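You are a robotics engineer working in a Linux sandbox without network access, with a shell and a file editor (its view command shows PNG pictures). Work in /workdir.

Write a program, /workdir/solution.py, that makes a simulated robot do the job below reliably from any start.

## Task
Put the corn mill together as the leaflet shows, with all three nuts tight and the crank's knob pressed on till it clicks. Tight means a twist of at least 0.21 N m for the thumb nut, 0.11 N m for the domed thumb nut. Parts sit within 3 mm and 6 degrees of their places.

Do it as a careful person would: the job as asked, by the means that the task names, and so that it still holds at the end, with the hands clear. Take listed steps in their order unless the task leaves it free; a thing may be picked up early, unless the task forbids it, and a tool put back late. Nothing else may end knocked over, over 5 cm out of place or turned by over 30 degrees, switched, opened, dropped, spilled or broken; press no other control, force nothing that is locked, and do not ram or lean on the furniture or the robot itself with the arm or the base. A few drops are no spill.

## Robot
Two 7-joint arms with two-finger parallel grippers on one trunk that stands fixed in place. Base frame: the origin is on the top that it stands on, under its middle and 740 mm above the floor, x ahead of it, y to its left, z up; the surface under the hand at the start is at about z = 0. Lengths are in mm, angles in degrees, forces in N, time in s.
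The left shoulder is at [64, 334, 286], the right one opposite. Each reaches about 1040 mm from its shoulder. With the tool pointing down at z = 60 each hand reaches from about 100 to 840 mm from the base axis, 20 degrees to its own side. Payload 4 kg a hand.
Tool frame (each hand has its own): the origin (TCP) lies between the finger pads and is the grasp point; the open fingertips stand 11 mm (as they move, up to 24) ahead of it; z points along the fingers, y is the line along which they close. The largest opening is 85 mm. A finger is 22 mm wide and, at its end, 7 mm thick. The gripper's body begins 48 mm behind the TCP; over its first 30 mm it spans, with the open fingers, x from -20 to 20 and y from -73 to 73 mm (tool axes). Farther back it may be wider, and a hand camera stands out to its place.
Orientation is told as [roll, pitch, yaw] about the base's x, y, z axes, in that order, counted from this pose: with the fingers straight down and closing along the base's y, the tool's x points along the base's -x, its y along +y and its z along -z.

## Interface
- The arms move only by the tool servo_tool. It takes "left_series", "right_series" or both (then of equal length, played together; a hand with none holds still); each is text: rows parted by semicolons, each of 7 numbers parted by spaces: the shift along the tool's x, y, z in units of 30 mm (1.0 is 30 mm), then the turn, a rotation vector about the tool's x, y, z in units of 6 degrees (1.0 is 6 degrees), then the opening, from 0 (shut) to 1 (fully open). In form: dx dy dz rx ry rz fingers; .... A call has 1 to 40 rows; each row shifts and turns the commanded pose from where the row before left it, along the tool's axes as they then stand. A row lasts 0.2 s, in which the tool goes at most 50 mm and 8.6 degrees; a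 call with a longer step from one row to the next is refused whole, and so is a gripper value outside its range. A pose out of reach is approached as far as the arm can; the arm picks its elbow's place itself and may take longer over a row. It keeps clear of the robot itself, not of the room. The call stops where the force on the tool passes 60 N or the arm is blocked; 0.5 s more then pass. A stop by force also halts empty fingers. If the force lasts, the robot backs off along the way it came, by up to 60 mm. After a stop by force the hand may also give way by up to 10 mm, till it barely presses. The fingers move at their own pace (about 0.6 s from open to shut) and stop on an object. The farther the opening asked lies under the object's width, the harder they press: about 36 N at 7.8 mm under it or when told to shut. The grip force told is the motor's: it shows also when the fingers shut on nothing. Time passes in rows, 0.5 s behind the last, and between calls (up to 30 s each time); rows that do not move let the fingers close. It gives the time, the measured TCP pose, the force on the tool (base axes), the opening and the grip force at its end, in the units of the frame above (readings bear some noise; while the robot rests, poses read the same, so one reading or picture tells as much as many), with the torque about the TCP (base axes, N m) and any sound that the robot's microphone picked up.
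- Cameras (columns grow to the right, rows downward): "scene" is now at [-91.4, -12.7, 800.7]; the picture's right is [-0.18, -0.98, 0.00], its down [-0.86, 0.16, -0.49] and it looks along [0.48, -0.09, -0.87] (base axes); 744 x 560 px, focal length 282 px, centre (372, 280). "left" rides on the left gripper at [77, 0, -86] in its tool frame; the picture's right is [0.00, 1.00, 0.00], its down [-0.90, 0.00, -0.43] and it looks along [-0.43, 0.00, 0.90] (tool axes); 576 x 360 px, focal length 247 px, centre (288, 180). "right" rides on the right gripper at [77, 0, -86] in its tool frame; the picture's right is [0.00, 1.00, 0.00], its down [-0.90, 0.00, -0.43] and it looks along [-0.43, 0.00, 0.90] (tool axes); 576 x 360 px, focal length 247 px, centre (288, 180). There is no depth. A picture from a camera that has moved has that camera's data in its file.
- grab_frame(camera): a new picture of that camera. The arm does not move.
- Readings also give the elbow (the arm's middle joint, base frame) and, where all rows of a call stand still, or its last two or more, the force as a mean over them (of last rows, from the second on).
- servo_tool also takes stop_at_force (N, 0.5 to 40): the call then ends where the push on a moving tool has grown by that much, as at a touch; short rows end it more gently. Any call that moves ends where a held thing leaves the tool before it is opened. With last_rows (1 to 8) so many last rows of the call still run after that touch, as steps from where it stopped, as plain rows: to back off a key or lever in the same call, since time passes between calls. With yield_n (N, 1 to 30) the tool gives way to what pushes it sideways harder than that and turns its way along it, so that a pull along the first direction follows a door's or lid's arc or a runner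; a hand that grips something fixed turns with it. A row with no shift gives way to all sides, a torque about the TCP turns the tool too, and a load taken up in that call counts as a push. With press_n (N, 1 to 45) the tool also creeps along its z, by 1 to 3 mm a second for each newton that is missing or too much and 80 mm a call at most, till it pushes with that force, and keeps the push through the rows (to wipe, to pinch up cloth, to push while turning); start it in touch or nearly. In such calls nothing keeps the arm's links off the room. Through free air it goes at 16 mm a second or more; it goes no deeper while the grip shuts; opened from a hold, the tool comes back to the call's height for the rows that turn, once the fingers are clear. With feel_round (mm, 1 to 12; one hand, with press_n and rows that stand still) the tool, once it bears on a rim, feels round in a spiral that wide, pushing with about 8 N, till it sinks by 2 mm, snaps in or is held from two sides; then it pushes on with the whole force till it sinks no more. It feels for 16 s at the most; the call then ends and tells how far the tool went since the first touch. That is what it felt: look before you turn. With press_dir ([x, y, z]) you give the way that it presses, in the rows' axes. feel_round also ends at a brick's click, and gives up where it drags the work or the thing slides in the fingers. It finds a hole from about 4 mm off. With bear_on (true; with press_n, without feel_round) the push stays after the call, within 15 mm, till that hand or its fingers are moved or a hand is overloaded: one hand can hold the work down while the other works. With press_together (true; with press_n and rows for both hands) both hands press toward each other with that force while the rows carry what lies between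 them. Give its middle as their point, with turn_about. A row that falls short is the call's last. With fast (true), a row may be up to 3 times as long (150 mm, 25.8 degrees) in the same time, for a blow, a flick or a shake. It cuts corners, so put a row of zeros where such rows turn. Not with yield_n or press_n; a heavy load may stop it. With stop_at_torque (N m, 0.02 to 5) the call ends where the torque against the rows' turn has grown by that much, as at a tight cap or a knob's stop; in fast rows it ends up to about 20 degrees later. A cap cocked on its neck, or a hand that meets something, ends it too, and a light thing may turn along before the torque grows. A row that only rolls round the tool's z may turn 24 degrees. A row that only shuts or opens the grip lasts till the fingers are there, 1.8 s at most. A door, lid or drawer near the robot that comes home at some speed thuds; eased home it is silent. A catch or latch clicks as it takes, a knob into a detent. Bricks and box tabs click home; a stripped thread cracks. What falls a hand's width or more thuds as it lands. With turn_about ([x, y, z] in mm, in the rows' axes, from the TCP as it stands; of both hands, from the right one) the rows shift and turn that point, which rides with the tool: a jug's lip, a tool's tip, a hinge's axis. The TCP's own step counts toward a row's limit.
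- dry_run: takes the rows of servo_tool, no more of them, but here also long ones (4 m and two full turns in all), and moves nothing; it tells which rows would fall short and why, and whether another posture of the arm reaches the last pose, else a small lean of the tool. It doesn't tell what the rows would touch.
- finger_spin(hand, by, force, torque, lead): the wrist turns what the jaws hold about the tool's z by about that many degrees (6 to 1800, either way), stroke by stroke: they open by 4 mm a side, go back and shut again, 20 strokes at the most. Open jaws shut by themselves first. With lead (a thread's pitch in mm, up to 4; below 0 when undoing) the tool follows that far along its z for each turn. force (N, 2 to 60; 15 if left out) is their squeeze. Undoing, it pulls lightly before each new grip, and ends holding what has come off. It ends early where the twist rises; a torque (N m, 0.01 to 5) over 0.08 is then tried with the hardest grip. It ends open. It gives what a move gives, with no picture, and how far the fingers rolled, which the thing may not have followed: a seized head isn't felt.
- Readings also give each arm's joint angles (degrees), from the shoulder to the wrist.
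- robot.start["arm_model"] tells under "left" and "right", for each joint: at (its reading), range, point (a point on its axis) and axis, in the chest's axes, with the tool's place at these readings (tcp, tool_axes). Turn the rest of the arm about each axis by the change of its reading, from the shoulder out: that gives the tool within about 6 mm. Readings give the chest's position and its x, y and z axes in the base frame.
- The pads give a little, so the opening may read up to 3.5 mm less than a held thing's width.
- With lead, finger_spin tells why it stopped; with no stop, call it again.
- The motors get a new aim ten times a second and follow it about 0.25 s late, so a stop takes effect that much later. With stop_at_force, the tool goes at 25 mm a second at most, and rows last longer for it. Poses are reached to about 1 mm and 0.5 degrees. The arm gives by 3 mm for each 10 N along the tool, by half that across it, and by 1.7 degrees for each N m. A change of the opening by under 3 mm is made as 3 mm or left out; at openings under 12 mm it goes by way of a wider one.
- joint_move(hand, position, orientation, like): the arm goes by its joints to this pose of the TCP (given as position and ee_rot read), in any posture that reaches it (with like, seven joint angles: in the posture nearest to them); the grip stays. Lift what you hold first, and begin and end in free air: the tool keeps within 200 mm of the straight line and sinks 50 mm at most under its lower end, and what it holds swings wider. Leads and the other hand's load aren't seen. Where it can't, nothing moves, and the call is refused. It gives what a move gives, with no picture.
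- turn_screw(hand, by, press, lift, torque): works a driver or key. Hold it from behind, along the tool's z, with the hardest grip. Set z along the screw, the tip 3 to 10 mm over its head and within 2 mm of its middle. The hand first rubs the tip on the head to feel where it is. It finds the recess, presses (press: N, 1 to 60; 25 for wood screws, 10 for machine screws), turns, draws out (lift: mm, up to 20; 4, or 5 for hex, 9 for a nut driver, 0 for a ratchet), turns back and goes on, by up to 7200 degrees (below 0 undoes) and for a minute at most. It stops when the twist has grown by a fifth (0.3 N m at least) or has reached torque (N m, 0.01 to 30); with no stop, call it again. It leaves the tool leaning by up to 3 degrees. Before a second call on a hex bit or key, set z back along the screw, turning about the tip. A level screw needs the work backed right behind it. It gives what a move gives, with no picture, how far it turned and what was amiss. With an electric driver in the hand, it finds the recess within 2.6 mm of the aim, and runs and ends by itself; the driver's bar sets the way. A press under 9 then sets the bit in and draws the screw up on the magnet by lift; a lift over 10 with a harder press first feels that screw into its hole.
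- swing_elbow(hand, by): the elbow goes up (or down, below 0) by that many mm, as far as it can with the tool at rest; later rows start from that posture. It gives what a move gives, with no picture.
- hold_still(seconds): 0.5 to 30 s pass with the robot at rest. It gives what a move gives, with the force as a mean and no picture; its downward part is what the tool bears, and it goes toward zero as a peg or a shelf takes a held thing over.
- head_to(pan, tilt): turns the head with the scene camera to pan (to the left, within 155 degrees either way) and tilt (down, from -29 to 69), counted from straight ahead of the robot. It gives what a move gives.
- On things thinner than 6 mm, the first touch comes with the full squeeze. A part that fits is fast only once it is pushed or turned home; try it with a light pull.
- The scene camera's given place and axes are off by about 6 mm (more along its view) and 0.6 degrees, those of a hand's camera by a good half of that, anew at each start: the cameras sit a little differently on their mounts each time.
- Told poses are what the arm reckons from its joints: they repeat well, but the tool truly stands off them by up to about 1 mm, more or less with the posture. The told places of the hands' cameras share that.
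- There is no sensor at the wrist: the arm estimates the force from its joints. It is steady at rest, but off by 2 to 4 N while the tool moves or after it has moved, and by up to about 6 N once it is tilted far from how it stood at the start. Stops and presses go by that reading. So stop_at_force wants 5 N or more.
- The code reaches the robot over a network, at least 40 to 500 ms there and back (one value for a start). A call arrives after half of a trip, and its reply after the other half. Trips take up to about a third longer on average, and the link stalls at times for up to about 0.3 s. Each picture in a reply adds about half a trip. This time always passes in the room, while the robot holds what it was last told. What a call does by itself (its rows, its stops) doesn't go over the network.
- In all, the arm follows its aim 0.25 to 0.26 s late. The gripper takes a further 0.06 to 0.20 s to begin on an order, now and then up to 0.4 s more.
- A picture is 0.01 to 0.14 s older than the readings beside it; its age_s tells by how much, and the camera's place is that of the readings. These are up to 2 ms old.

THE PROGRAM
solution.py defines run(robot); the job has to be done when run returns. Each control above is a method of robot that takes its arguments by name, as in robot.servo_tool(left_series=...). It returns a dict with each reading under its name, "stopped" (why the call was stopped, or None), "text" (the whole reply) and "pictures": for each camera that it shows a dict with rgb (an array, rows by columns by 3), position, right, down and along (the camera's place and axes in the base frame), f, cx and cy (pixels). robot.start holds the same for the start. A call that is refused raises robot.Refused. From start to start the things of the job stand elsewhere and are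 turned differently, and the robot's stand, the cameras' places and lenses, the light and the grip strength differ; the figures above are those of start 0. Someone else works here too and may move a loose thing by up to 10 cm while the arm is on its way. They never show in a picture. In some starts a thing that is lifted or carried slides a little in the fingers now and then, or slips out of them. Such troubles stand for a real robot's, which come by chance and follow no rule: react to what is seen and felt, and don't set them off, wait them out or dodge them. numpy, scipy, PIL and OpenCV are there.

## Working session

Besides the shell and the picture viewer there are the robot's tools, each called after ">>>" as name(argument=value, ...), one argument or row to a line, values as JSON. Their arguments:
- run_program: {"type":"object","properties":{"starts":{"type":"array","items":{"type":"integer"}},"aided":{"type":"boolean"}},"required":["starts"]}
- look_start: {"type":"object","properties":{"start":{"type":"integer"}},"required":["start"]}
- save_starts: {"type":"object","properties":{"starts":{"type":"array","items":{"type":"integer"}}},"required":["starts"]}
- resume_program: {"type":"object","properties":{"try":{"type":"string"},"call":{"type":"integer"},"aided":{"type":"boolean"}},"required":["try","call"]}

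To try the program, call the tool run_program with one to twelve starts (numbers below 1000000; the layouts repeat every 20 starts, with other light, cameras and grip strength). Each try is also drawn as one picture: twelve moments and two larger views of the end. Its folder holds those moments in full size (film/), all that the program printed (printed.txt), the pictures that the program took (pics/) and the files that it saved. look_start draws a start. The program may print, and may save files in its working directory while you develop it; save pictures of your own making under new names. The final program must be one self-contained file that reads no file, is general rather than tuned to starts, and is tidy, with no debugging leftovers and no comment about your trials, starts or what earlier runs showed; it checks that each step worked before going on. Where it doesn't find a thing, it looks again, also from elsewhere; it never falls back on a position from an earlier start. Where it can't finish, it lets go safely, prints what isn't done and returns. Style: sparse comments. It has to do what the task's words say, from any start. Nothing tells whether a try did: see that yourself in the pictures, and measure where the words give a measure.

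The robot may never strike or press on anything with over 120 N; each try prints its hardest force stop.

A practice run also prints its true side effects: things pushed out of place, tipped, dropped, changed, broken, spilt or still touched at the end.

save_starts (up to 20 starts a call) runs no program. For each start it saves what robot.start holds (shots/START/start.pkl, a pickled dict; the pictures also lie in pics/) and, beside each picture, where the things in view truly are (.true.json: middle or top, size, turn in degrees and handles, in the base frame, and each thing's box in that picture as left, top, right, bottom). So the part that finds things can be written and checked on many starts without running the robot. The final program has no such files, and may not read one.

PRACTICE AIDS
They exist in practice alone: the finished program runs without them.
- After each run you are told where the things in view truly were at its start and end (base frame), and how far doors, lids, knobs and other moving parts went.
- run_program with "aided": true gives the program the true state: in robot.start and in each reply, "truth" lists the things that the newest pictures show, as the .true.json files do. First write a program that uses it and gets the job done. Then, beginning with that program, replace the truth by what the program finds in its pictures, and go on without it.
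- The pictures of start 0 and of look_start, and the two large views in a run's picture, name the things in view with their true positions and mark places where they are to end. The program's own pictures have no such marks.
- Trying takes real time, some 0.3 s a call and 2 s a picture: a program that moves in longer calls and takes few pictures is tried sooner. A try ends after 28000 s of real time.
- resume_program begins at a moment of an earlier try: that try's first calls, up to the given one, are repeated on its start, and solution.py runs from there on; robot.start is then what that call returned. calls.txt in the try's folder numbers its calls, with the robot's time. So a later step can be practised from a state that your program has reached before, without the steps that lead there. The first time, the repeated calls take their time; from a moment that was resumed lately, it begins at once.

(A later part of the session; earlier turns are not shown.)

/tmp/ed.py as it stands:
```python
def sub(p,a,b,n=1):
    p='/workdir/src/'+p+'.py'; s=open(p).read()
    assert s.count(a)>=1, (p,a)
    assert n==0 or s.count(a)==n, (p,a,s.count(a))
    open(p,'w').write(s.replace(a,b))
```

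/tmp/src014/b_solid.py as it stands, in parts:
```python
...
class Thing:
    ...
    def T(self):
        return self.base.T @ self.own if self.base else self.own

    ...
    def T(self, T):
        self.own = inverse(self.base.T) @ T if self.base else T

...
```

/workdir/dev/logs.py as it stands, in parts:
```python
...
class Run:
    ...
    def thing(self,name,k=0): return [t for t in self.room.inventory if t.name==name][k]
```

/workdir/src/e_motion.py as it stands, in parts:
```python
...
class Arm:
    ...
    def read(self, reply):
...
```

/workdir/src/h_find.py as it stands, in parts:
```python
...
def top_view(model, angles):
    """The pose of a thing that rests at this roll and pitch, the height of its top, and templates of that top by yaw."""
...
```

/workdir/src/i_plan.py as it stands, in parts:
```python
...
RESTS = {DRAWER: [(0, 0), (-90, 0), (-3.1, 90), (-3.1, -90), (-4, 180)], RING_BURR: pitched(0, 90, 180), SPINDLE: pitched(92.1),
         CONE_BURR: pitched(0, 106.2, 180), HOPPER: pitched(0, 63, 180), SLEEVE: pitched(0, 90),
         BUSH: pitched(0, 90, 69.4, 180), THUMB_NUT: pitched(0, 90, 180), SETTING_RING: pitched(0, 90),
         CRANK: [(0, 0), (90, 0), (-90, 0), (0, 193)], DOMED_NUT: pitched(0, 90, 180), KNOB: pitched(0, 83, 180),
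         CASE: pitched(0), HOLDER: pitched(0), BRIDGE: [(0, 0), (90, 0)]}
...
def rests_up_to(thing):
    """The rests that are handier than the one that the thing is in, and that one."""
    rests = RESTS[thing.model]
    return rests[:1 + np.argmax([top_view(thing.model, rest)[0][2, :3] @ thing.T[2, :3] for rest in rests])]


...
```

```bash
cd /workdir && kill -- -$(cat /tmp/bash_jobs.1000/821ce5194c58/pid); pkill -f dev/dry.py; export OMP_NUM_THREADS=1 OPENBLAS_NUM_THREADS=1; python - <<'E'
exec(open('/tmp/ed.py').read())
sub('i_plan','''    rests = RESTS[thing.model]
    return rests[:1 + np.argmax([top_view(thing.model, rest)[0][2, :3] @ thing.T[2, :3] for rest in rests])]
''','''    rests, axes = RESTS[thing.model], [0, 1, 2] if thing.model.period == 360 else [2]
    return rests[:1 + np.argmin([np.linalg.norm((top_view(thing.model, rest)[0] - thing.T)[2, axes]) for rest in rests])]
''')
E
cat /tmp/dry_a.txt /tmp/dry_b.txt | cut -c1-500
(nohup python dev/dry.py 0 5 6 7 8 9 10 11 > /tmp/dry_a.txt 2>&1 &) ; (nohup python dev/dry.py 12 13 14 15 16 17 18 19 > /tmp/dry_b.txt 2>&1 &); cat src/h_find.py
```

```text
knob: no grip suits the knob
knob: no grip suits the knob
knob: no grip suits the knob
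knob: no grip suits the knob
knob: no grip suits the knob
knob: no grip suits the knob
knob: no grip suits the knob
knob: no grip suits the knob
knob: no grip suits the knob
knob: no grip suits the knob
knob: no grip suits the knob
knob: no grip suits the knob
0 [] 114s 173 6152 high 1/28 <set aside hopper [0. 0. 1.]> hoppe:l0/1 drawe:r0/8 ring :l0/1 spind:l30/12 cone :l30/11 hoppe:l30/11 sleev:l0/1 sleev:l0/3 bridg:r0/2 bush:r30/15 <set aside thumb nut [0. 0. 1.]> thumb:r40/27 thumb:r0/2 <set aside thumb nut [0. 0. 1.]> thumb:r15/9 thumb:r0/1 setti:r45/18 <crank yaw 0> crank:l-15/10 <fork left 21.1 45> domed:r0/9 <drag knob right> <drag knob right> <drag knob right> <drag knob right> <drag knob right> <drag knob right> <TROUBLE no grip suits the knob
knob: no grip suits the knob
knob: no grip suits the knob
knob: no grip suits the knob
knob: no grip suits the knob
knob: no grip suits the knob
knob: no grip suits the knob
knob: no grip suits the knob
knob: no grip suits the knob
knob: no grip suits the knob
knob: no grip suits the knob
knob: no grip suits the knob
knob: no grip suits the knob
5 [] 102s 152 4068 high 3/28 drawe:r0/6 ring :l0/1 spind:l30/13 cone :l30/11 hoppe:l30/11 sleev:l0/4 sleev:l15/7 bridg:r0/3 bush:r15/7 thumb:r0/3 thumb:l0/6 setti:r15/7 <crank yaw 0> crank:r0/6 <fork left 31.6 45> <set aside domed nut [0. 0. 1.]> domed:r40/23 domed:r0/4 <drag knob right> <drag knob right> <drag knob right> <drag knob right> <drag knob right> <drag knob right> <TROUBLE no grip suits the knob> <drag knob right> <drag knob right> <drag knob right> <drag knob right> <drag knob right
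knob: no grip suits the knob
knob: no grip suits the knob
knob: no grip suits the knob
knob: no grip suits the knob
knob: no grip suits the knob
knob: no grip suits the knob
knob: no grip suits the knob
knob: no grip suits the knob
knob: no grip suits the knob
knob: no grip suits the knob
knob: no grip suits the knob
knob: no grip suits the knob
6 [] 156s 194 7601 high 1/25 drawe:r0/10 ring :r0/6 spind:l0/7 cone :l30/11 hoppe:r-30/10 sleev:l0/1 sleev:l0/1 bridg:r0/2 bush:l0/3 thumb:l0/1 thumb:r0/1 setti:l0/1 <crank yaw 0> crank:l15/30 <fork right 20.9 45> domed:l0/6 <drag knob left> <drag knob left> <drag knob left> <drag knob left> <drag knob left> <drag knob left> <TROUBLE no grip suits the knob> <drag knob left> <drag knob left> <drag knob left> <drag knob left> <drag knob left> <drag knob left> <TROUBLE no grip suits the knob> <drag
ring burr: the left arm has no free way
7 [] 92s 94 5154 high 7/37 <set aside crank [0. 0. 1.]> crank:r15/15 drawe:r40/17 ring :l15/7 <TROUBLE the left arm has no free way> ring :l30/20 spind:l30/14 cone :l30/16 hoppe:r30/11 sleev:r0/10 sleev:l45/19 bridg:r0/3 bush:r0/2 thumb:l0/37 thumb:r0/8 setti:r0/2 <crank yaw 0> crank:r15/9 <fork right 21.2 45> <set aside domed nut [0. 0. 1.]> domed:r0/1 domed:l0/5 <set aside knob [0. 0. 1.]> knob:r45/17 knob:r0/1
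8 [] 72s 84 5074 high 4/32 <set aside hopper [0. 0. 1.]> hoppe:r0/1 <set aside domed nut [0. 0. 1.]> domed:l0/4 drawe:r0/10 ring :l0/1 spind:l0/9 cone :l30/11 hoppe:r30/11 sleev:l0/2 sleev:l0/1 bridg:r-30/53 bush:r0/3 thumb:r0/1 thumb:l0/1 setti:l0/2 <crank yaw 0> crank:l0/1 <fork right 21.2 45> domed:l0/1 <set aside knob [0. 0. 1.]> knob:l45/14 knob:l0/1
knob: no grip suits the knob
knob: no grip suits the knob
knob: no grip suits the knob
knob: no grip suits the knob
knob: no grip suits the knob
knob: no grip suits the knob
knob: no grip suits the knob
knob: no grip suits the knob
knob: no grip suits the knob
knob: no grip suits the knob
knob: no grip suits the knob
knob: no grip suits the knob
12 [] 108s 157 5015 high 4/32 <set aside cone burr [0. 0. 1.]> cone :r30/13 <set aside thumb nut [0. 0. 1.]> thumb:r30/16 drawe:r40/15 ring :r0/1 spind:l30/13 cone :r30/11 hoppe:r30/11 sleev:r0/3 sleev:r0/4 bridg:r0/2 bush:r0/2 thumb:r0/1 thumb:r0/1 setti:l-15/14 <crank yaw 0> crank:r15/9 <fork right 20.6 72> domed:l0/19 <drag knob right> <drag knob right> <drag knob right> <drag knob right> <drag knob right> <drag knob right> <TROUBLE no grip suits the knob> <drag knob right> <drag knob right> 
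knob: no grip suits the knob
knob: no grip suits the knob
knob: no grip suits the knob
knob: no grip suits the knob
knob: no grip suits the knob
knob: no grip suits the knob
knob: no grip suits the knob
knob: no grip suits the knob
knob: no grip suits the knob
knob: no grip suits the knob
knob: no grip suits the knob
knob: no grip suits the knob
13 [] 85s 153 4567 high 1/29 drawe:l0/2 ring :l0/3 spind:r0/13 cone :r30/11 hoppe:l45/16 sleev:r0/1 sleev:r0/1 bridg:r0/2 bush:r0/1 thumb:l0/8 thumb:r0/1 setti:r15/9 <crank yaw 0> crank:l-15/8 <fork right 24.2 45> <set aside domed nut [0. 0. 1.]> domed:r0/3 domed:l0/4 <drag knob right> <drag knob right> <drag knob right> <drag knob right> <drag knob right> <drag knob right> <TROUBLE no grip suits the knob> <drag knob right> <drag knob right> <drag knob right> <drag knob right> <drag knob right> 
14 [] 51s 79 4547 high 2/34 <set aside knob [0. 0. 1.]> knob:r35/21 drawe:l0/3 ring :l0/1 spind:l0/9 cone :l30/12 hoppe:r30/11 sleev:l0/1 sleev:l0/4 <set aside knob [0. 0. 1.]> knob:r45/10 bridg:r45/50 bush:r30/14 thumb:r0/3 <set aside thumb nut [0. 0. 1.]> thumb:r15/9 thumb:r0/3 setti:r0/1 <crank yaw 0> crank:r15/10 <fork right 20.3 45> <set aside domed nut [0. 0. 1.]> domed:r15/6 domed:l0/12 knob:r0/2
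15 [] 56s 74 4529 high 2/31 <set aside ring burr [0. 0. 1.]> ring :l15/11 drawe:l20/13 ring :l0/3 spind:l30/16 cone :r30/11 hoppe:r45/16 sleev:l15/7 sleev:l0/1 bridg:r0/3 bush:r0/2 thumb:r0/2 thumb:l0/12 setti:r15/7 <crank yaw 180> crank:r0/1 <fork left 24.3 45> domed:r0/6 <set aside knob [0. 0. 1.]> knob:r-35/13 knob:l0/4
16 [] 73s 85 4814 high 1/33 <set aside crank [0. 0. 1.]> crank:l30/11 drawe:l40/21 ring :l30/16 spind:l0/4 cone :l30/13 hoppe:l30/11 sleev:r-15/6 sleev:l0/1 bridg:r15/7 bush:r45/19 thumb:l0/1 thumb:r0/1 setti:l0/3 <crank yaw 0> crank:l0/6 <fork right 21.9 45> domed:l0/13 <set aside knob [0. 0. 1.]> knob:l-45/14 knob:l0/1
knob: no grip suits the knob
knob: no grip suits the knob
knob: no grip suits the knob
knob: no grip suits the knob
knob: no grip suits the knob
knob: no grip suits the knob
knob: no grip suits the knob
knob: no grip suits the knob
knob: no grip suits the knob
knob: no grip suits the knob
knob: no grip suits the knob
knob: no grip suits the knob
17 [] 129s 151 4093 high 3/29 drawe:l0/2 ring :l15/9 spind:l30/13 cone :r30/11 hoppe:r30/11 sleev:r0/5 sleev:r0/1 bridg:r0/1 bush:r45/19 thumb:r0/4 <set aside thumb nut [0. 0. 1.]> thumb:r15/10 thumb:r0/1 setti:r15/6 <crank yaw 0> crank:r30/14 <fork right 20.5 45> <set aside domed nut [0. 0. 1.]> domed:r15/8 domed:l0/2 <drag knob right> <drag knob right> <drag knob right> <drag knob right> <drag knob right> <drag knob right> <TROUBLE no grip suits the knob> <drag knob right> <drag knob right> <d


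# ---------------------------------------------------------------- finding things

# Log red and log blue over green, counted from the table's: the two ends of a look's range, and its width.
LOOKS = {'grey': ((0.11, 0.08), (0.15, 0.13), 0.06), 'cream': ((0.10, 0.06), (0.18, -0.08), 0.06),
         'wood': ((0.22, -0.14), (0.50, -0.60), 0.08), 'brass': ((0.10, -0.08), (0.40, -1.00), 0.10),
         'brown': ((0.28, 0.00), (0.70, -0.35), 0.12), 'red': ((0.25, -0.02), (1.70, -0.08), 0.08)}
CELL = 2.0


def colour_masks(view, room):
    """For each look, how well each pixel has it (0 to 255)."""
    log = np.log(view.soft(0.8) + 8)
    chroma, free = log[..., [0, 2]] - log[..., [1]], view.unblocked([room.mast], 0.0)
    table = chroma[::3, ::3][free & (room.edge_distance(view.on_level(view.pixels()[::3, ::3])) > 0)]
    if len(table) < 100:
        return {look: np.zeros(chroma.shape[:2], np.uint8) for look in LOOKS}
    chroma -= np.median(table[table.sum(1) < np.percentile(table.sum(1), 15) + 0.12], 0)
    foreign, masks = np.clip(np.linalg.norm(chroma, axis=-1) / 0.05 - 1, 0, 1), {}
    for look, (a, b, width) in LOOKS.items():
        way = np.subtract(b, a)
        off = chroma - a - np.clip((chroma - a) @ way / (way @ way), 0, 1)[..., None] * way
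        masks[look] = np.exp(-0.5 * np.sum(off ** 2, -1) / width ** 2) * foreign
    masks['grey'] = np.maximum(masks['grey'], view.rgb.min(2) > 235)
    return {look: (255 * mask * view.full_size(free)).astype(np.uint8) for look, mask in masks.items()}


@functools.cache
def top_view(model, angles):
    """The pose of a thing that rests at this roll and pitch, the height of its top, and templates of that top by yaw."""
    rest = turn(X, angles[0]) @ turn(Y, angles[1]) @ shift(*-model.middle)
    rest = raised(rest, -apply(rest, model.hull)[:, 2].min()) if any(angles) else shift(*-model.middle[:2])
    level = abs(rest[2, 2]) > 0.999
    n = math.ceil((np.linalg.norm(apply(rest, model.hull)[:, :2], axis=1).max() + 10) / CELL)
    ticks, levels = np.arange(-n, n + 1) * CELL, np.arange(1.0, apply(rest, model.hull)[:, 2].max(), 1.5)
    heights = np.zeros((len(ticks), len(ticks)))
    for z in levels:
        points = apply(inverse(rest), np.stack(np.meshgrid(ticks, ticks, [z]), -1)[:, :, 0])
        heights[np.any([s.distance(points) < 0.5 for s in model.solids if s.look == model.look], 0)] = z
    top = (heights > 0).astype(np.float32)
    rim = cv2.dilate(top, np.ones((9, 9))) - cv2.dilate(top, np.ones((3, 3)))
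    if model.look == 'grey' and level:  # steel mirrors the table, except on top
        top *= heights > np.percentile(heights[heights > 0], 80) - 3
    template = top / top.sum() - 0.7 * rim / rim.sum()
    period = (model.period or 1) if level else 360
    yaws = np.linspace(0, period, math.ceil(period / min(20, 1000 / model.radius)), endpoint=False)
    turned = [cv2.warpAffine(template, cv2.getRotationMatrix2D((n, n), -yaw, 1), template.shape) for yaw in yaws]
    return rest, np.percentile(heights[top > 0], [50, 90]).mean(), dict(zip(yaws, turned))


def guesses(view, room, model, angles, count):
    """Poses at which the picture has a patch of the thing's colour and shape."""
    rest, level, templates = top_view(model, angles)
    view.masks = view.masks or colour_masks(view, room)
    xs, ys = [np.arange(max(-half, at - 480), min(half, at + 480), CELL)
              for half, at in zip(room.HALF + 40, apply(inverse(room.table), view.eye))]
    points = apply(room.table, np.stack(np.meshgrid(xs, ys, [level]), -1)[:, :, 0])
    plan = cv2.remap(view.masks[model.look], view.project(points).astype(np.float32), None, cv2.INTER_LINEAR) / np.float32(255)
    best, yaws, found = np.zeros_like(plan), np.zeros_like(plan), []
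    for yaw, template in templates.items():
        answer = cv2.filter2D(plan, -1, template, borderType=cv2.BORDER_CONSTANT)
        yaws[answer > best], best = yaw, np.maximum(best, answer)
    for _ in range(count):
        i, j = np.unravel_index(best.argmax(), best.shape)
        if best[i, j] < 0.2:
            break
        found.append(shift(*points[i, j, :2]) @ turn(Z, yaws[i, j] + heading(room.table[:, 0])) @ rest)
        cv2.circle(best, (int(j), int(i)), round(model.radius / CELL / 2) + 4, 0, -1)
    return found


def spun(thing, degrees):
    """The thing's pose, turned about the upright through its middle."""
    return shift(*thing.centre) @ turn(Z, degrees) @ shift(*-thing.centre) @ thing.T


def has_yaw(thing):
    return bool(thing.model.period) or abs(thing.T[2, 2]) < 0.9


def seek(thing, views, others, reach, turns=(0,)):
    """Slides and turns the thing on its level to where its edges lie best on the pictures'; gives a rough score."""
    best, others = (-1.0, thing.T), [other for other in others if other is not thing]
    for T in [spun(thing, angle) for angle in turns]:
        trial = Thing(thing.model, T)
        outlines = [Outline(view, trial, others, 3 + thing.model.radius / 20) for view in views]
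        outlines = [o for o in outlines if len(o.edges) > 4]
        if outlines:
            step = 1.2 * min(np.linalg.norm(o.view.eye - trial.centre) / o.view.f for o in outlines)
            ticks = np.arange(-math.ceil(reach / step), math.ceil(reach / step) + 1) * step
            shifts = np.stack(np.meshgrid(ticks, ticks, [0]), -1).reshape(-1, 3)
            scores = sum(o.rough_scores(T, shifts) * o.share for o in outlines) / (sum(o.share for o in outlines) + 0.1)
            if scores.max() > best[0]:
                best = scores.max(), shift(*shifts[scores.argmax()]) @ T
    score, thing.T = best
    return score


def settle(thing, views, others, spread=3.0):
    """Fits the thing's place on its level; tells how well the pictures bear it out, and how much of it they show."""
    start, centre = thing.T, thing.centre

    def place(values):
        thing.T = shift(*centre) @ twist([values[0], values[1], 0, 0, 0, values[2]]) @ shift(*-centre) @ start
    outlines = [Outline(view, thing, others) for view in views]
    turning = min(4, 30 * spread / thing.model.radius) if has_yaw(thing) else 1e-3
    adjust(outlines, place, [spread, spread, turning], (2, 1.3, 1, 0.7))
    return support(outlines)


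def support(outlines):
    shares = np.array([o.share for o in outlines])
    return float(shares @ [o.score() for o in outlines] / max(shares.sum(), 1e-6)), float(shares.max(initial=0))


def flips(thing):
    """Turns about the upright that leave the thing's patch of colour much the same."""
    if not has_yaw(thing) or thing.model.period in (90, 180) and abs(thing.T[2, 2]) > 0.9:
        return (0,)
    return (0, 90, 180, 270) if thing.model is DRAWER else (0, 180)


def sightings(view, room, model, angles, count, others):
    """Things of this shape that the picture may show."""
    found = []
    for T in guesses(view, room, model, angles, count):
        guess = Thing(model, T)
        if any(other.distance(guess.centre[None])[0] < -2 for other in others):
            continue
        for flip in flips(guess):
            thing = Thing(model, spun(guess, flip))
            turns = np.arange(-2, 3) * min(8, 300 / model.radius) if has_yaw(thing) else (0,)
            seek(thing, [view], others, 7 + 0.13 * model.radius, turns)
            score, share = settle(thing, [view], others)
            if score > 0.28 and share > 0.3 and room.has_space_for(thing):
                found.append(thing)
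    return found


def poses_near(place, model, angles, views, others):
    """The ways in which a thing that rests so, and faces any way, fits best round this place."""
    start, count = Thing(model, shift(*place[:2]) @ top_view(model, angles)[0]), max(3, round(model.radius / 7))
    turns = np.linspace(0, 360, 8 * count, endpoint=False).reshape(8, count) if has_yaw(start) else [(0,)]
    things = [Thing(model, start.T) for _ in turns]
    scores = [seek(thing, views, others, 4 + 0.3 * model.radius, some) for thing, some in zip(things, turns)]
    return [things[i] for i in np.argsort(scores)[-3:]]


def evidence(thing, views, known):
    """How well the views bear the thing out, counting no edge that lies on a known thing."""
    weight = total = 0.0
    close = close_ups(thing, views)
    for view in views:
        copy = Thing(thing.model, thing.T)
        if view in close:  # from close by, the camera's own error shows
            settle(copy, [view], known, 1.0)
        outline = Outline(view, copy, known)
        count = len(outline.edges)
        if count:
            behind = view.on_level(outline.pixels(), 1.0)
            for other in known:
                bare = ~other.hides(behind, view.eye, -1.5)
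                outline.edges, behind = outline.edges[bare], behind[bare]
            worth = (outline.share * len(outline.edges) / count * 400 / np.linalg.norm(view.eye - thing.centre)) ** 2
            weight, total = weight + worth, total + worth * outline.score()
    return total / (weight + 0.15)


def overlap(thing, other):
    near = np.linalg.norm(thing.centre - other.centre) < thing.model.radius + other.model.radius
    return near and other.distance(thing.hull).min() < -1.5


def close_ups(thing, views):
    return [view for view in views if np.linalg.norm(view.eye - thing.centre) < 270
            and angle_between(view.eye - thing.centre, Z) > 22 and view.shows(thing.hull[::9]).mean() > 0.7]


def showing(thing, views):
    """The views that show the thing; two slanting close-ups are better than all others."""
    close = close_ups(thing, views)
    return close if len(close) > 1 else [view for view in views if view.shows(thing.hull[::9]).mean() > 0.2
                                         and np.linalg.norm(view.eye - thing.centre) < 500 + 2 * thing.model.radius]


def identify(candidates, views, known, wanted):
    """Picks the candidates that the views bear out best, as many of each kind as are wanted; also gives the runners-up."""
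    distinct, found, wanted = [], [], list(wanted)
    for thing in candidates:
        if not any(thing.model is other.model and same_place(thing, other) for other in distinct):
            settle(thing, showing(thing, views), known)
            distinct.append(thing)
    while True:
        scores = {thing: evidence(thing, showing(thing, views), known + found) for thing in distinct
                  if thing.model in wanted and not any(overlap(thing, other) for other in known + found)}
        distinct = sorted(scores, key=scores.get, reverse=True)
        if not distinct or scores[distinct[0]] < 0.38:
            return found, distinct[:2]
        note('found', distinct[0].name, scores[distinct[0]], distinct[0].centre, distinct[0].T[2, 2], [(round(float(scores[t]), 2), t.name, round(np.linalg.norm(t.centre - distinct[0].centre)), round(float(t.T[2, 2]), 1)) for t in distinct[1:3]])
        found.append(distinct.pop(0))
        wanted.remove(found[-1].model)


def same_place(thing, other):
    return thing.distance(other.hull).max() < 1.5 and (
        np.abs(thing.T - other.T)[:3, 0 if thing.model.period == 360 else 2].max() < 0.1)


def refit(thing, view, others, spread=3.0):
    """Fits the thing near where it was last seen; tells the score and how much of it the view shows."""
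    start = thing.T
    kept = settle(thing, [view], others, spread), thing.T
    thing.T = start
    seek(thing, [view], others, 7, np.arange(-2, 3) * min(4, 120 / thing.model.radius) if has_yaw(thing) else (0,))
    support_ = settle(thing, [view], others)
    if support_[0] < kept[0][0] + 0.08:
        support_, thing.T = kept
    return support_


def fit_along(thing, view, others, place, values):
    """Fits a thing that has one way to move, place(value) being its pose on its base; gives the score and the value."""
    def rough(value):
        thing.own = place(value)
        outline = Outline(view, thing, others, 3.0)
        return outline.rough_scores(thing.T, np.zeros((1, 3)))[0] * min(1, 4 * outline.share) if len(outline.edges) else 0

    def fit(start):
        def put(more):
            thing.own = place(start + more[0])
        put([0])
        outlines = [Outline(view, thing, others)]
        value = start + adjust(outlines, put, [1.0], (2, 1.3, 1, 0.7))[0]
        score, share = support(outlines)
        return score * min(1, 4 * share), value
    score, value = max(map(fit, sorted(values, key=rough)[-5:]))
    thing.own = place(value)
    return score, value


def fit_in_hand(load, view):
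    """Notes how far the load has slid down between the fingers, if it plainly has."""
    start, down, kept = load.own, unit(-load.base.T[2, :3] * [1, 0, 1]), Outline(view, load).score()
    most = np.clip(22 - (apply(start, load.model.hull) @ down).min(), 10, 32)
    score, by = fit_along(load, view, (), lambda by: shift(*by * down) @ start, np.arange(0, most, 0.7))
    note('in hand', load.name, kept, by, score)
    if by < 3 or score < max(kept + 0.1, 0.28):
        load.own = start


def shows_label(view, case, others):
    """Whether the pale label lies where the case's front has it; None if the picture cannot tell."""
    patch = np.array(list(itertools.product(range(55, 92, 4), [-61], range(22, 40, 4))))
    greens = []
    for points in apply(case.T, patch), apply(case.T, patch * [-1, 1, 1]), apply(case.T, patch * [1, 1, 0.5] + 48 * Z):
        u, v = np.rint(view.project(points[view.shows(points, others)])).astype(int).T
        colour = np.log(view.rgb[v, u] + 8.0)
        greens.append(np.median(colour[:, 1] - colour[:, 0]) if len(u) > 8 else np.nan)
    note('label', np.array(greens))
    return None if np.isnan(greens[0] - np.fmin(*greens[1:])) else bool(greens[0] - np.fmin(*greens[1:]) > 0.17)


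def find_leaflet(view, room):
    """The pose of the leaflet, a light sheet full of print that stands on the table; None if there is none."""
    light = np.log(view.soft(0.7).min(2) + 8)
    sheet = cv2.morphologyEx(light, cv2.MORPH_CLOSE, np.ones((9, 9)))
    free = view.full_size(view.unblocked([room.mast], 100.0))
    printed = np.minimum(cv2.blur(np.minimum(sheet - light, 0.3) * free, (11, 11)), 0.1)
    grid = np.array(list(itertools.product(np.linspace(-1, 1, 8), [0], np.linspace(-1, 1, 6))))
    border = np.abs(grid).max(1) == 1

    def best(places, yaw, margin):
        face = turn(Z, yaw) @ LEANING @ shift(z=148.5)
        inner, outer = [view.project(places[:, None] + apply(face, grid * [210 + by, 0, 148.5 + by])) for by in (-margin, margin)]
        inner, outer = [tuple(np.clip(np.rint(p).astype(int), 0, view.size - 1).T[::-1]) for p in (inner, outer)]
        step = np.clip(sheet[inner] - sheet[outer], -0.15, 0.15) * free[inner] * free[outer]
        scores = (step[border].mean(0) + printed[inner].mean(0)) * (unit(places - view.eye) @ face[:3, 1] > 0.3)
        return scores.max(), places[scores.argmax()].tolist(), yaw
    places = apply(room.table, list(itertools.product(range(-400, 401, 20), range(-600, 601, 20), [0])))
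    rough = sorted(best(places, yaw, 25) for yaw in range(0, 360, 10))[-2:]
    around = np.array(list(itertools.product(range(-40, 41, 4), range(-40, 41, 4), [0])))
    score, place, yaw = max(best(place + around, yaw + by, 6) for _, place, yaw in rough for by in range(-12, 13))
    note('leaflet', score)
    return shift(*place) @ turn(Z, yaw) if score > 0.1 else None
```

```bash
cd /workdir && cat src/b_solid.py src/f_view.py src/g_fit.py; cat dev/harness.py dev/run_dev.py dev/build.py
```

```text
# ---------------------------------------------------------------- solids
# An edge is a set of rows (point, tangent).

def segment(a, b, step):
    n = max(1, round(np.linalg.norm(b - a) / step))
    return np.hstack([a + np.outer((np.arange(n) + 0.5) / n, b - a), np.tile(unit(b - a), (n, 1))])


def circle(radius, z, step):
    a = np.linspace(0, 2 * np.pi, max(6, round(2 * np.pi * radius / step)), endpoint=False)
    return np.stack([radius * np.cos(a), radius * np.sin(a), z + 0 * a, -np.sin(a), np.cos(a), 0 * a], 1)


def moved(T, edges):
    return np.hstack([apply(T, edges[:, :3]), edges[:, 3:] @ T[:3, :3].T])


class Box:
    def __init__(self, xs, ys, zs, look=None, T=np.eye(4)):
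        spans = np.array([xs, ys, zs], float)
        self.T, self.half = T @ shift(*spans.mean(1)), np.abs(spans[:, 1] - spans[:, 0]) / 2
        self.back, self.look = inverse(self.T), look

    def distance(self, points):
        d = np.abs(apply(self.back, points)) - self.half
        return np.linalg.norm(np.maximum(d, 0), axis=-1) + np.minimum(d.max(-1), 0)

    def edges(self, eye, step):
        corners = np.array(list(itertools.product((-1, 1), repeat=3)))
        return moved(self.T, np.vstack([segment(a * self.half, b * self.half, step)
                                        for a, b in itertools.combinations(corners, 2) if np.sum(a != b) == 1]))

    def skin(self, step):
        ticks = [np.linspace(-h, h, max(3, math.ceil(2 * h / step) + 1)) for h in self.half]
        points = np.stack(np.meshgrid(*ticks), -1).reshape(-1, 3)
        return apply(self.T, points[np.any(np.abs(points) == self.half, 1)])


class Lathe:
    """A body of revolution about z; its section is given counterclockwise as (radius, height)."""
    STEP, PAD = 0.25, 12.0

    def __init__(self, section, look=None, T=np.eye(4)):
        self.section, self.look, self.T, self.back = np.array(section, float), look, T, inverse(T)
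        self.sides = list(zip(self.section, np.roll(self.section, -1, 0)))
        self.low = np.array([0.0, self.section[:, 1].min() - self.PAD])
        self.high = self.section.max(0) + self.PAD

    def field(self):
        ticks = [np.arange(a, b + self.STEP, self.STEP) for a, b in zip(self.low, self.high)]
        grid = np.stack(np.meshgrid(*ticks, indexing='ij'), -1)
        nearest, inside = np.full(grid.shape[:2], np.inf), np.zeros(grid.shape[:2], bool)
        for a, b in self.sides:
            if a[0] == b[0] == 0:
                continue
            t = np.clip((grid - a) @ (b - a) / ((b - a) @ (b - a)), 0, 1)
            nearest = np.minimum(nearest, np.linalg.norm(grid - a - t[..., None] * (b - a), axis=-1))
            if a[1] != b[1]:
                crossing = a[0] + (grid[..., 1] - a[1]) * (b[0] - a[0]) / (b[1] - a[1])
                inside ^= ((a[1] > grid[..., 1]) != (b[1] > grid[..., 1])) & (grid[..., 0] < crossing)
        return np.where(inside, -nearest, nearest)

    def distance(self, points):
        p = apply(self.back, points)
        rz = np.stack([np.hypot(p[..., 0], p[..., 1]), p[..., 2]], -1)
        near = np.clip(rz, self.low, self.high)
        i = np.rint((near - self.low) / self.STEP).astype(int)
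        return self.field[i[..., 0], i[..., 1]] + np.linalg.norm(rz - near, axis=-1) * 0.9

    def edges(self, eye, step):
        """Sharp rims, and the outline as seen from the eye."""
        eye = apply(self.back, eye)
        off, azimuth = math.hypot(*eye[:2]), math.atan2(eye[1], eye[0])
        normals = [unit(np.array([b[1] - a[1], a[0] - b[0]])) for a, b in self.sides]
        found = []
        for (a, b), n, before in zip(self.sides, normals, np.roll(normals, 1, 0)):
            if a[0] > 0:
                rim = circle(a[0], a[1], step)
                to_eye = np.stack([rim[:, :2] @ eye[:2] / a[0] - a[0], eye[2] - rim[:, 2]], 1)
                found.append(rim[(n @ before < 0.65) | ((to_eye @ n > 0) != (to_eye @ before > 0))])
            level = n[0] * a[0] - n[1] * (eye[2] - a[1])
            if n[0] > 0 and abs(level) < n[0] * off:
                for angle in azimuth + np.array([-1, 1]) * math.acos(level / (n[0] * off)):
                    ends = [np.array([r * math.cos(angle), r * math.sin(angle), z]) for r, z in (a, b)]
                    found.append(segment(*ends, step))
        return moved(self.T, np.vstack(found))

    def skin(self, step):
        rings = [circle(r, z, step)[:, :3] for a, b in self.sides if a[0] + b[0] > 0
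                 for r, z in np.linspace(a, b, math.ceil(np.linalg.norm(b - a) / step), endpoint=False) if r > 0]
        return apply(self.T, np.vstack(rings))


def tube(outer, inner, low, high, look=None, T=np.eye(4)):
    return Lathe([(inner, low), (outer, low), (outer, high), (inner, high)], look, T)


class Model:
    """A thing's shape. Holes are (x, y, z, radius) of rims on its top; period is its symmetry about z, 0 if round."""

    def __init__(self, name, *solids, holes=(), period=0):
        self.name, self.solids, self.holes, self.period = name, solids, holes, period
        self.look = solids[0].look

    def hull(self):
        points = np.vstack([solid.skin(7.0) for solid in self.solids])
        points = points[self.distance(points) > -0.3]
        return points[np.unique(np.rint(points / 5), axis=0, return_index=True)[1]]

    def middle(self):
        return (self.hull.min(0) + self.hull.max(0)) / 2 * ([1, 1, 1] if self.period else Z)

    def radius(self):
        return np.linalg.norm(self.hull - self.middle, axis=1).max()

    def distance(self, points):
        return functools.reduce(np.minimum, [solid.distance(points) for solid in self.solids])

    def edges(self, eye, step):
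        edges = np.vstack([solid.edges(eye, step) for solid in self.solids if solid.look]
                          + [moved(shift(x, y), circle(r, z, step)) for x, y, z, r in self.holes])
        return edges[self.distance(edges[:, :3]) > -0.3]

    def hides(self, points, eye, slack=0.3):
        """Which of the points it hides from the eye."""
        rays, length = unit(eye - points), np.linalg.norm(eye - points, axis=1)
        along = np.sum((self.middle - points) * rays, 1)
        room = self.radius ** 2 - np.sum((self.middle - points) ** 2, 1) + along ** 2
        half = np.sqrt(np.maximum(room, 0))
        t, end = np.maximum(along - half, 0.6), np.minimum(along + half, length)
        hidden, open_ = np.zeros(len(points), bool), np.flatnonzero(t < end)
        while len(open_):
            d = self.distance(points[open_] + rays[open_] * t[open_, None])
            hidden[open_] = d < -slack
            t[open_] += np.maximum(d + slack, 0.8 + 0.015 * t[open_])
            open_ = open_[~hidden[open_] & (t[open_] < end[open_])]
        return hidden


class Thing:
    """A thing in the room. It may ride on a base: another thing, or the arm that holds it."""

    def __init__(self, model, T, base=None, lost=False):
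        self.model, self.name, self.own, self.base, self.lost = model, model.name, T, base, lost

    @property
    def root(self):
        return self.base.root if isinstance(self.base, Thing) else self

    @property
    def T(self):
        return self.base.T @ self.own if self.base else self.own

    @T.setter
    def T(self, T):
        self.own = inverse(self.base.T) @ T if self.base else T

    @property
    def centre(self):
        return apply(self.T, self.model.middle)

    @property
    def hull(self):
        return apply(self.T, self.model.hull)

    def ride_on(self, base):
        T, self.base = self.T, base
        self.T = T

    def distance(self, points):
        return self.model.distance(apply(inverse(self.T), points))

    def hides(self, points, eye, slack=0.3):
        back = inverse(self.T)
        return self.model.hides(apply(back, points), apply(back, eye), slack)


# ---------------------------------------------------------------- pictures

def sureness(contrast):
    squared = np.maximum(contrast, 0) ** 2
    return squared / (squared + 0.014 ** 2)


class View:
    """A picture with its camera. Spheres (centres, radii) stand for the arms where they block the sight."""
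    DIRECTIONS, SCALE = circle(1, 0, np.pi / 12)[:12, :2], 50000

    def __init__(self, picture):
        self.rgb, self.spheres, self.masks = picture['rgb'], None, None
        self.f, self.centre = picture['f'], np.array([picture['cx'], picture['cy']]) - 0.5
        axes = np.array([picture['right'], picture['down'], picture['along']]).T
        self.T = pose(Rotation.from_matrix(axes).as_matrix(), picture['position'])
        self.size = np.array(self.rgb.shape[1::-1])

    @property
    def eye(self):
        return self.T[:3, 3]

    def shows(self, points, things=(), border=4):
        pixels = self.project(points)
        shown = np.all((pixels > border) & (pixels < self.size - 1 - border), 1) & ((points - self.eye) @ self.T[:3, 2] > 20)
        for some in np.array_split(np.flatnonzero(shown), len(points) // 2000 + 1) if self.spheres else ():
            centres, radii, rays = self.spheres[0] - self.eye, self.spheres[1], points[some] - self.eye
            towards = unit(rays) @ centres.T
            along = np.clip(towards, 0, np.linalg.norm(rays, axis=1)[:, None])
            shown[some] = np.all(np.sum(centres ** 2, 1) + along * (along - 2 * towards) > radii ** 2, 1)
        for thing in things:
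            shown[shown] = ~thing.hides(points[shown], self.eye, -1.0)
        return shown

    def soft(self, blur):
        return cv2.GaussianBlur(self.rgb.astype(np.float32), (0, 0), blur)

    def unblocked(self, things, z):
        """For every third pixel, whether its sight reaches that level."""
        ground = self.on_level(self.pixels()[::3, ::3], z)
        return self.shows(ground.reshape(-1, 3), things, -1).reshape(ground.shape[:2])

    def full_size(self, picture):
        return cv2.resize(picture.astype(np.float32), tuple(self.size.tolist()))

    def contrast(self):
        """Relative contrast across each of the directions, in units of 1 / SCALE."""
        soft, log = self.soft(0.7), np.log(self.soft(0.9) + 15)
        tint = (log[..., 0] + log[..., 2]) / 2 - log[..., 1]
        tint = 0.45 * np.tanh((tint - np.percentile(tint, 25)) / 0.15)  # steel differs from the table only by this
        light = (cv2.GaussianBlur(soft.mean(2), (0, 0), 5)[..., None] + 30) * 3 ** 0.5
        gx, gy = [np.dstack([cv2.Sobel(soft, -1, *d) / light, cv2.Sobel(tint, -1, *d)]) / 8 for d in ((1, 0), (0, 1))]
        xx, xy, yy = [np.sum(a * b, 2) for a, b in ((gx, gx), (gx, gy), (gy, gy))]
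        across = [np.sqrt(np.abs(xx * c * c + 2 * xy * c * s + yy * s * s)) for c, s in self.DIRECTIONS.tolist()]
        return np.array([np.clip((a - 0.8 * across[i - 6]) * self.SCALE, 0, 65535) for i, a in enumerate(across)], np.uint16)

    def ridges(self):
        """How surely a sharp edge lies at each pixel (0 to 255), for each direction."""
        ridges = []
        for counts, direction in zip(self.contrast, self.DIRECTIONS):
            contrast = counts.astype(np.float32) / self.SCALE
            near, far = [[cv2.warpAffine(contrast, np.c_[np.eye(2), s * by * direction], contrast.shape[::-1])
                          for s in (-1, 1)] for by in (1, 3)]
            ridge = sureness(contrast - np.minimum(*far)) * (contrast >= np.maximum(*near))
            ridges.append((255 * np.maximum(ridge, 0.6 * cv2.dilate(ridge, np.ones((3, 3))))).astype(np.uint8))
        return np.array(ridges)

    def direction(self, normals):
        count = len(self.DIRECTIONS)
        return np.rint(np.arctan2(normals[..., 1], normals[..., 0]) / np.pi * count).astype(int) % count

    def project(self, points):
        p = (points - self.T[:3, 3]) @ self.T[:3, :3]
        return self.centre + self.f * p[..., :2] / np.maximum(p[..., 2:], 1.0)

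    def on_level(self, pixels, z=0.0):
        rays = np.concatenate([(pixels - self.centre) / self.f, np.ones_like(pixels[..., :1])], -1) @ self.T[:3, :3].T
        return self.T[:3, 3] + rays * ((z - self.T[2, 3]) / np.minimum(rays[..., 2], -1e-3))[..., None]

    def pixels(self):
        return np.stack(np.meshgrid(np.arange(self.size[0]), np.arange(self.size[1])), -1).astype(float)


def find_table(view):
    """The table's frame: x towards the back wall, -y towards the side wall."""
    log = np.log(view.soft(1.5) + 4)
    over_red, over_both = log[..., 1] - log[..., 0], log[..., 1] - (log[..., 0] + log[..., 2]) / 2
    ground = view.on_level(view.pixels())
    ahead = (np.abs(ground[..., 0] - 250) < 200) & (np.abs(ground[..., 1]) < 300)
    green = (over_both > 0.6 * np.median(over_both[ahead])) & (over_red > np.median(over_red[ahead]) - 0.12)
    green &= np.linalg.norm(ground[..., :2], axis=-1) < 1300
    green = cv2.morphologyEx(green.astype(np.uint8), cv2.MORPH_OPEN, np.ones((5, 5)))
    _, labels, stats, _ = cv2.connectedComponentsWithStats(green)
    green = (green > 0) & (stats[labels, cv2.CC_STAT_AREA] > 300)
    middle, sides, angle = cv2.minAreaRect(ground[green][:, :2].astype(np.float32))
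    if np.abs(np.sort(sides) / 2 - Room.HALF).max() > 40:
        return None
    return shift(*middle) @ turn(Z, wrap(angle + 90 * (sides[0] > sides[1]), 180))


class Outline:
    """Those edges of a thing that a view should show."""

    def __init__(self, view, thing, others=(), spacing=2.5, edges=None):
        self.view, self.thing, self.edges, self.share = view, thing, edges, 1.0
        if edges is None:
            eye = apply(inverse(thing.T), view.eye)
            edges = thing.model.edges(eye, spacing * np.linalg.norm(eye - thing.model.middle) / view.f)
            edges = edges[~thing.model.hides(edges[:, :3], eye)]
            self.edges = edges[view.shows(apply(thing.T, edges[:, :3]), [o for o in others if o is not thing])]
            self.share = len(self.edges) / max(len(edges), 1)

    def pixels(self, T=None):
        T = self.thing.T if T is None else T
        return self.view.project(self.edges[:, :3] @ np.swapaxes(T[..., :3, :3], -1, -2) + T[..., None, :3, 3])

    def normals(self, T=None):
        T = self.thing.T if T is None else T
        along = self.view.project(apply(T, self.edges[:, :3] + 0.1 * self.edges[:, 3:])) - self.pixels(T)
        return unit(along[:, ::-1] * [1, -1])

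    def match(self, reach):
        """For each point the picture's nearest clear edge: its pixel, the normal, and how sure it is."""
        pixels, normals, (width, height) = self.pixels(), self.normals(), self.view.size
        offsets = np.arange(-round(4 * reach) - 6, round(4 * reach) + 7) / 2
        probes = np.clip(pixels[:, None] + offsets[:, None] * normals[:, None], 1, [width - 2, height - 2])
        probes[..., 1] += self.view.direction(normals)[:, None] * height
        c = cv2.remap(self.view.contrast.reshape(-1, width), probes.astype(np.float32), None, cv2.INTER_CUBIC) / View.SCALE
        before, here, after = c[:, 5:-7], c[:, 6:-6], c[:, 7:-5]
        sure = sureness(here - np.minimum(c[:, :-12], c[:, 12:])) * ((here > before) & (here >= after))
        peaks = offsets[6:-6] + 0.25 * (after - before) / np.maximum(2 * here - before - after, 1e-6)
        best = np.arange(len(c)), np.argmax(sure * np.abs(here) ** 0.25 * np.exp(-0.5 * (offsets[6:-6] / reach) ** 2), 1)
        return pixels + np.clip(peaks[best], -2 * reach, 2 * reach)[:, None] * normals, normals, sure[best]

    def score(self):
        """The share of the edges that the picture bears out."""
        if len(self.edges) < 8:
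            return 0.0
        targets, _, sure = self.match(1.0)
        return float(np.mean(sure * np.exp(-np.sum((targets - self.pixels()) ** 2, 1) / (2 * 0.7 ** 2))))

    def rough_scores(self, T, shifts):
        """Scores of the pose T under many small shifts."""
        poses = np.tile(T, (len(shifts), 1, 1))
        poses[:, :3, 3] += shifts
        u, v = np.clip(np.rint(self.pixels(poses)).astype(int), 0, self.view.size - 1).transpose(2, 0, 1)
        return self.view.ridges[self.view.direction(self.normals(T)), v, u].mean(1) / 255


def adjust(outlines, place, spread, reaches=(2.5, 1.5, 1.0, 0.7)):
    """Finds the numbers, of the given spread about 0, with which place() lays the outlines on the pictures."""
    outlines, spread = [o for o in outlines if len(o.edges)], np.asarray(spread, float)
    x = np.zeros(len(spread))
    for reach in reaches if outlines else ():
        place(x)
        targets, normals, sure = map(np.concatenate, zip(*[o.match(reach) for o in outlines]))

        def misses(values):
            place(values)
            return np.sum((np.vstack([o.pixels() for o in outlines]) - targets) * normals, 1)
        miss = misses(x)
        J = np.stack([(misses(x + step) - miss) * 100 for step in np.eye(len(x)) / 100], 1)
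        step = np.zeros(len(x))
        for _ in range(4):
            weighted = J.T * sure / (1 + ((miss + J @ step) / (0.6 * reach)) ** 2)
            step = -np.linalg.solve(weighted @ J + np.diag(spread ** -2.0), weighted @ miss + x / spread ** 2)
        x += step
    place(x)
    return x


def twist(values):
    """A shift and a turn from six numbers."""
    return shift(*values[:3]) @ turn(values[3:], 1)


def pad_edges():
    """The edges of the wide open finger pads that their camera sees, in the tool frame."""
    far, near, face, seam, back, root, tip = -9.9, 9.6, 42.25, 45.05, 50.35, -24.9, 9.9
    lines = np.array([[(far, face, root), (far, face, tip)], [(far, face, tip), (near, face, tip)],
                      [(near, face, tip), (near, back, tip)], [(near, seam, root), (near, seam, tip)],
                      [(near, back, root), (near, back, tip)], [(near, seam, root), (near, back, root)]])
    return np.vstack([segment(0.85 * a + 0.15 * b, 0.15 * a + 0.85 * b, 1.0)
                      for side in (-1, 1) for a, b in lines * [1, side, 1]])


def calibrate(arm, views):
    """Finds how the camera sits on the hand from its own open fingers; tells how well they fit."""
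    outlines = [Outline(view, Thing(MAST, view.tool), edges=pad_edges()) for view in views]
    told, across = arm.camera, np.arange(-10, 10.1, 0.5)
    shifts = np.array(list(itertools.product(across, across, range(-18, 19, 2))))

    def place(values):
        arm.camera = told @ twist(values + rough)
        for view in views:
            view.T = view.tool @ arm.camera
    rough = np.zeros(6)
    place(rough)
    rough[:3] = shifts[np.argmax(sum(o.rough_scores(o.thing.T, -shifts @ o.view.T[:3, :3].T) for o in outlines))]
    adjust(outlines, place, [3, 3, 5, 0.2, 0.2, 0.3], (2, 1.5, 1, 1, 0.7))
    return np.mean([o.score() for o in outlines])

import pickle, base64, traceback, time, io
np.set_printoptions(precision=2, suppress=True, linewidth=170)
LOG, JOB = [], []
NOTES = open('notes.txt', 'w') if __name__ != '__main__' else None
def note(*a):
    print('[%d %.0fs]' % (len(LOG) + BASE, next((e['reply']['time'] for e in LOG[::-1] if 'time' in e['reply']), 0)), *[round(float(x), 2) if isinstance(x, (float, np.floating)) else x[:70] if isinstance(x, str) and x.startswith('stopped') else x for x in a], file=NOTES, flush=True)
def pack(r):
    return dict(r, pictures={k: dict(p, rgb=cv2.imencode('.png', p['rgb'])[1]) for k, p in (r.get('pictures') or {}).items()})
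class Tap:
    def __init__(self, robot, start):
        self._r, self.start, self.Refused = robot, start, robot.Refused
    def __getattr__(self, name):
        def f(**k):
            t0, st = time.time(), JOB and state_of(JOB[0], -1)
            try: r = getattr(self._r, name)(**k)
            except self.Refused as e:
                note('REFUSED', name, str(e)[:300], {a: np.round(b) for a, b in k.items() if a in ('position', 'like')}, JOB and [a.q.round() for a in JOB[0].arms]); REFUSED.append(len(LOG)); raise
            LOG.append(dict(tool=name, args=k, reply=pack(r), state=st, wall=(t0, time.time())))
            if SINK: pickle.dump(LOG[-1], SINK); SINK.flush(); LOG[-1] = dict(reply={k: r[k] for k in ('time', 'truth') if k in r})
            extra = [l for l in r.get('text', '').split('\n') if not l.startswith(('time', 'left_', 'right_', 'chest', 'head', 'left j', 'right j')) and 'by as much as was asked' not in l]
            if extra and name != 'grab_frame': note('   >>', name, ' | '.join(extra)[:500])
            return r
        return f
REFUSED, SINK = [], open('calls.pkl', 'wb') if __name__ != '__main__' else None
def state_of(job, step):
    th = job.room.inventory
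    def base(t): return None if t.base is None else th.index(t.base) if t.base in th else t.base.name
    def grip(a): return next(((m.name, (G + SPARE_GRIPS[m]).index(a.grip)) for m, G in GRIPS.items() if a.grip in G + SPARE_GRIPS[m]), None)
    return dict(step=step, call=len(LOG) + BASE, table=job.room.table, floor=job.room.floor, things=[(t.name, t.own, base(t), t.lost) for t in th],
                arms=[(a.camera, a.aim, a.opening, grip(a), a.busy) for a in job.arms])
def restore(job, st, now):
    room = job.room
    models = {m.name: m for m in globals().values() if isinstance(m, Model)}
    room.table, room.floor = st['table'], st.get('floor', 100.)
    if room.table is not None:
        cells = apply(room.table, list(itertools.product(range(-385, 386, 22), range(-583, 584, 22), [10])))
        job.scout.cells = cells[room.fixed_distance(cells) > 10]
    room.inventory = [Thing(models[n], T, None, bool(lost and lost[0])) for n, T, b, *lost in st['things']]
    for t, (n, T, b, *_) in zip(room.inventory, st['things']):
        if b is not None: t.base = room.inventory[b] if isinstance(b, int) else job.arms[b == 'right']
        if t.model is CASE: job.case = t
    for a, (c, aim, o, *more) in zip(job.arms, st['arms']):
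        if 'left_position' in now: a.read(now)
        a.camera, a.aim, a.opening = c, aim, o
        a.load = next((t for t in room.inventory if t.base is a), None)
        if more: a.grip, a.busy = more[0] and ((GRIPS[models[more[0][0]]] + SPARE_GRIPS[models[more[0][0]]]) * 3)[more[0][1]], more[1]

def run(robot):
    first_ = STATE['start'] if STATE else robot.start
    tap, states = Tap(robot, first_), []
    def save(): pickle.dump(dict(start=first_, now=robot.start, states=states, state=STATE), open('log.pkl', 'wb'))
    try:
        job = Job(tap); JOB.append(job)
        if STATE: restore(job, STATE, robot.start); job.scout.surveyed = True
        for i, step in enumerate(STEPS):
            if (STATE['step'] if STATE else 0) <= i and i in LAST:
                job.arms[0].call('hold_still', seconds=0.5)
                states.append(state_of(job, i)); note('=== step', i); save()
                if not job.do(step): print('FAILED', i); note('FAILED', i); break
        job.arms[0].call('hold_still', seconds=0.5)
        states.append(state_of(job, max(LAST) + 1)); note('=== end')
        job.leave(); job.room.look(); print('end')
    except Exception:
        note(traceback.format_exc()[-1500:]); print(traceback.format_exc()[-150:])
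    finally:
        save()
"""build.py runner last [run step]"""
import sys,glob,pickle,base64,zlib,numpy as np
s=''.join(open(f).read() for f in sorted(glob.glob('/workdir/src/*.py')))+open('/workdir/dev/harness.py').read()
s+='LAST = %s\n'%sys.argv[2]
if len(sys.argv)>3:
    d=pickle.load(open(f'/workdir/runs/{sys.argv[3]}/log.pkl','rb'))
    st=dict([x for x in d['states'] if x['step']==int(sys.argv[4])][-1]); st['start']={k:v for k,v in d['start'].items() if k not in('truth','text')}
    st['start']['pictures']={k:dict(p,rgb=p['rgb'] if k=='scene' else p['rgb']*0) for k,p in st['start']['pictures'].items()}
    s+='import zlib\nSTATE = pickle.loads(zlib.decompress(base64.b64decode(%r)))\nBASE = STATE["call"]\n'%base64.b64encode(zlib.compress(pickle.dumps(st)))
    print('resume at call',st['call'],glob.glob(f'/workdir/runs/{sys.argv[3]}*'))
else: s+='STATE, BASE = None, 0\n'
s+=open(f'/workdir/dev/run_{sys.argv[1]}.py').read()
open('/workdir/solution.py','w').write(s); compile(s,'s','exec')
```

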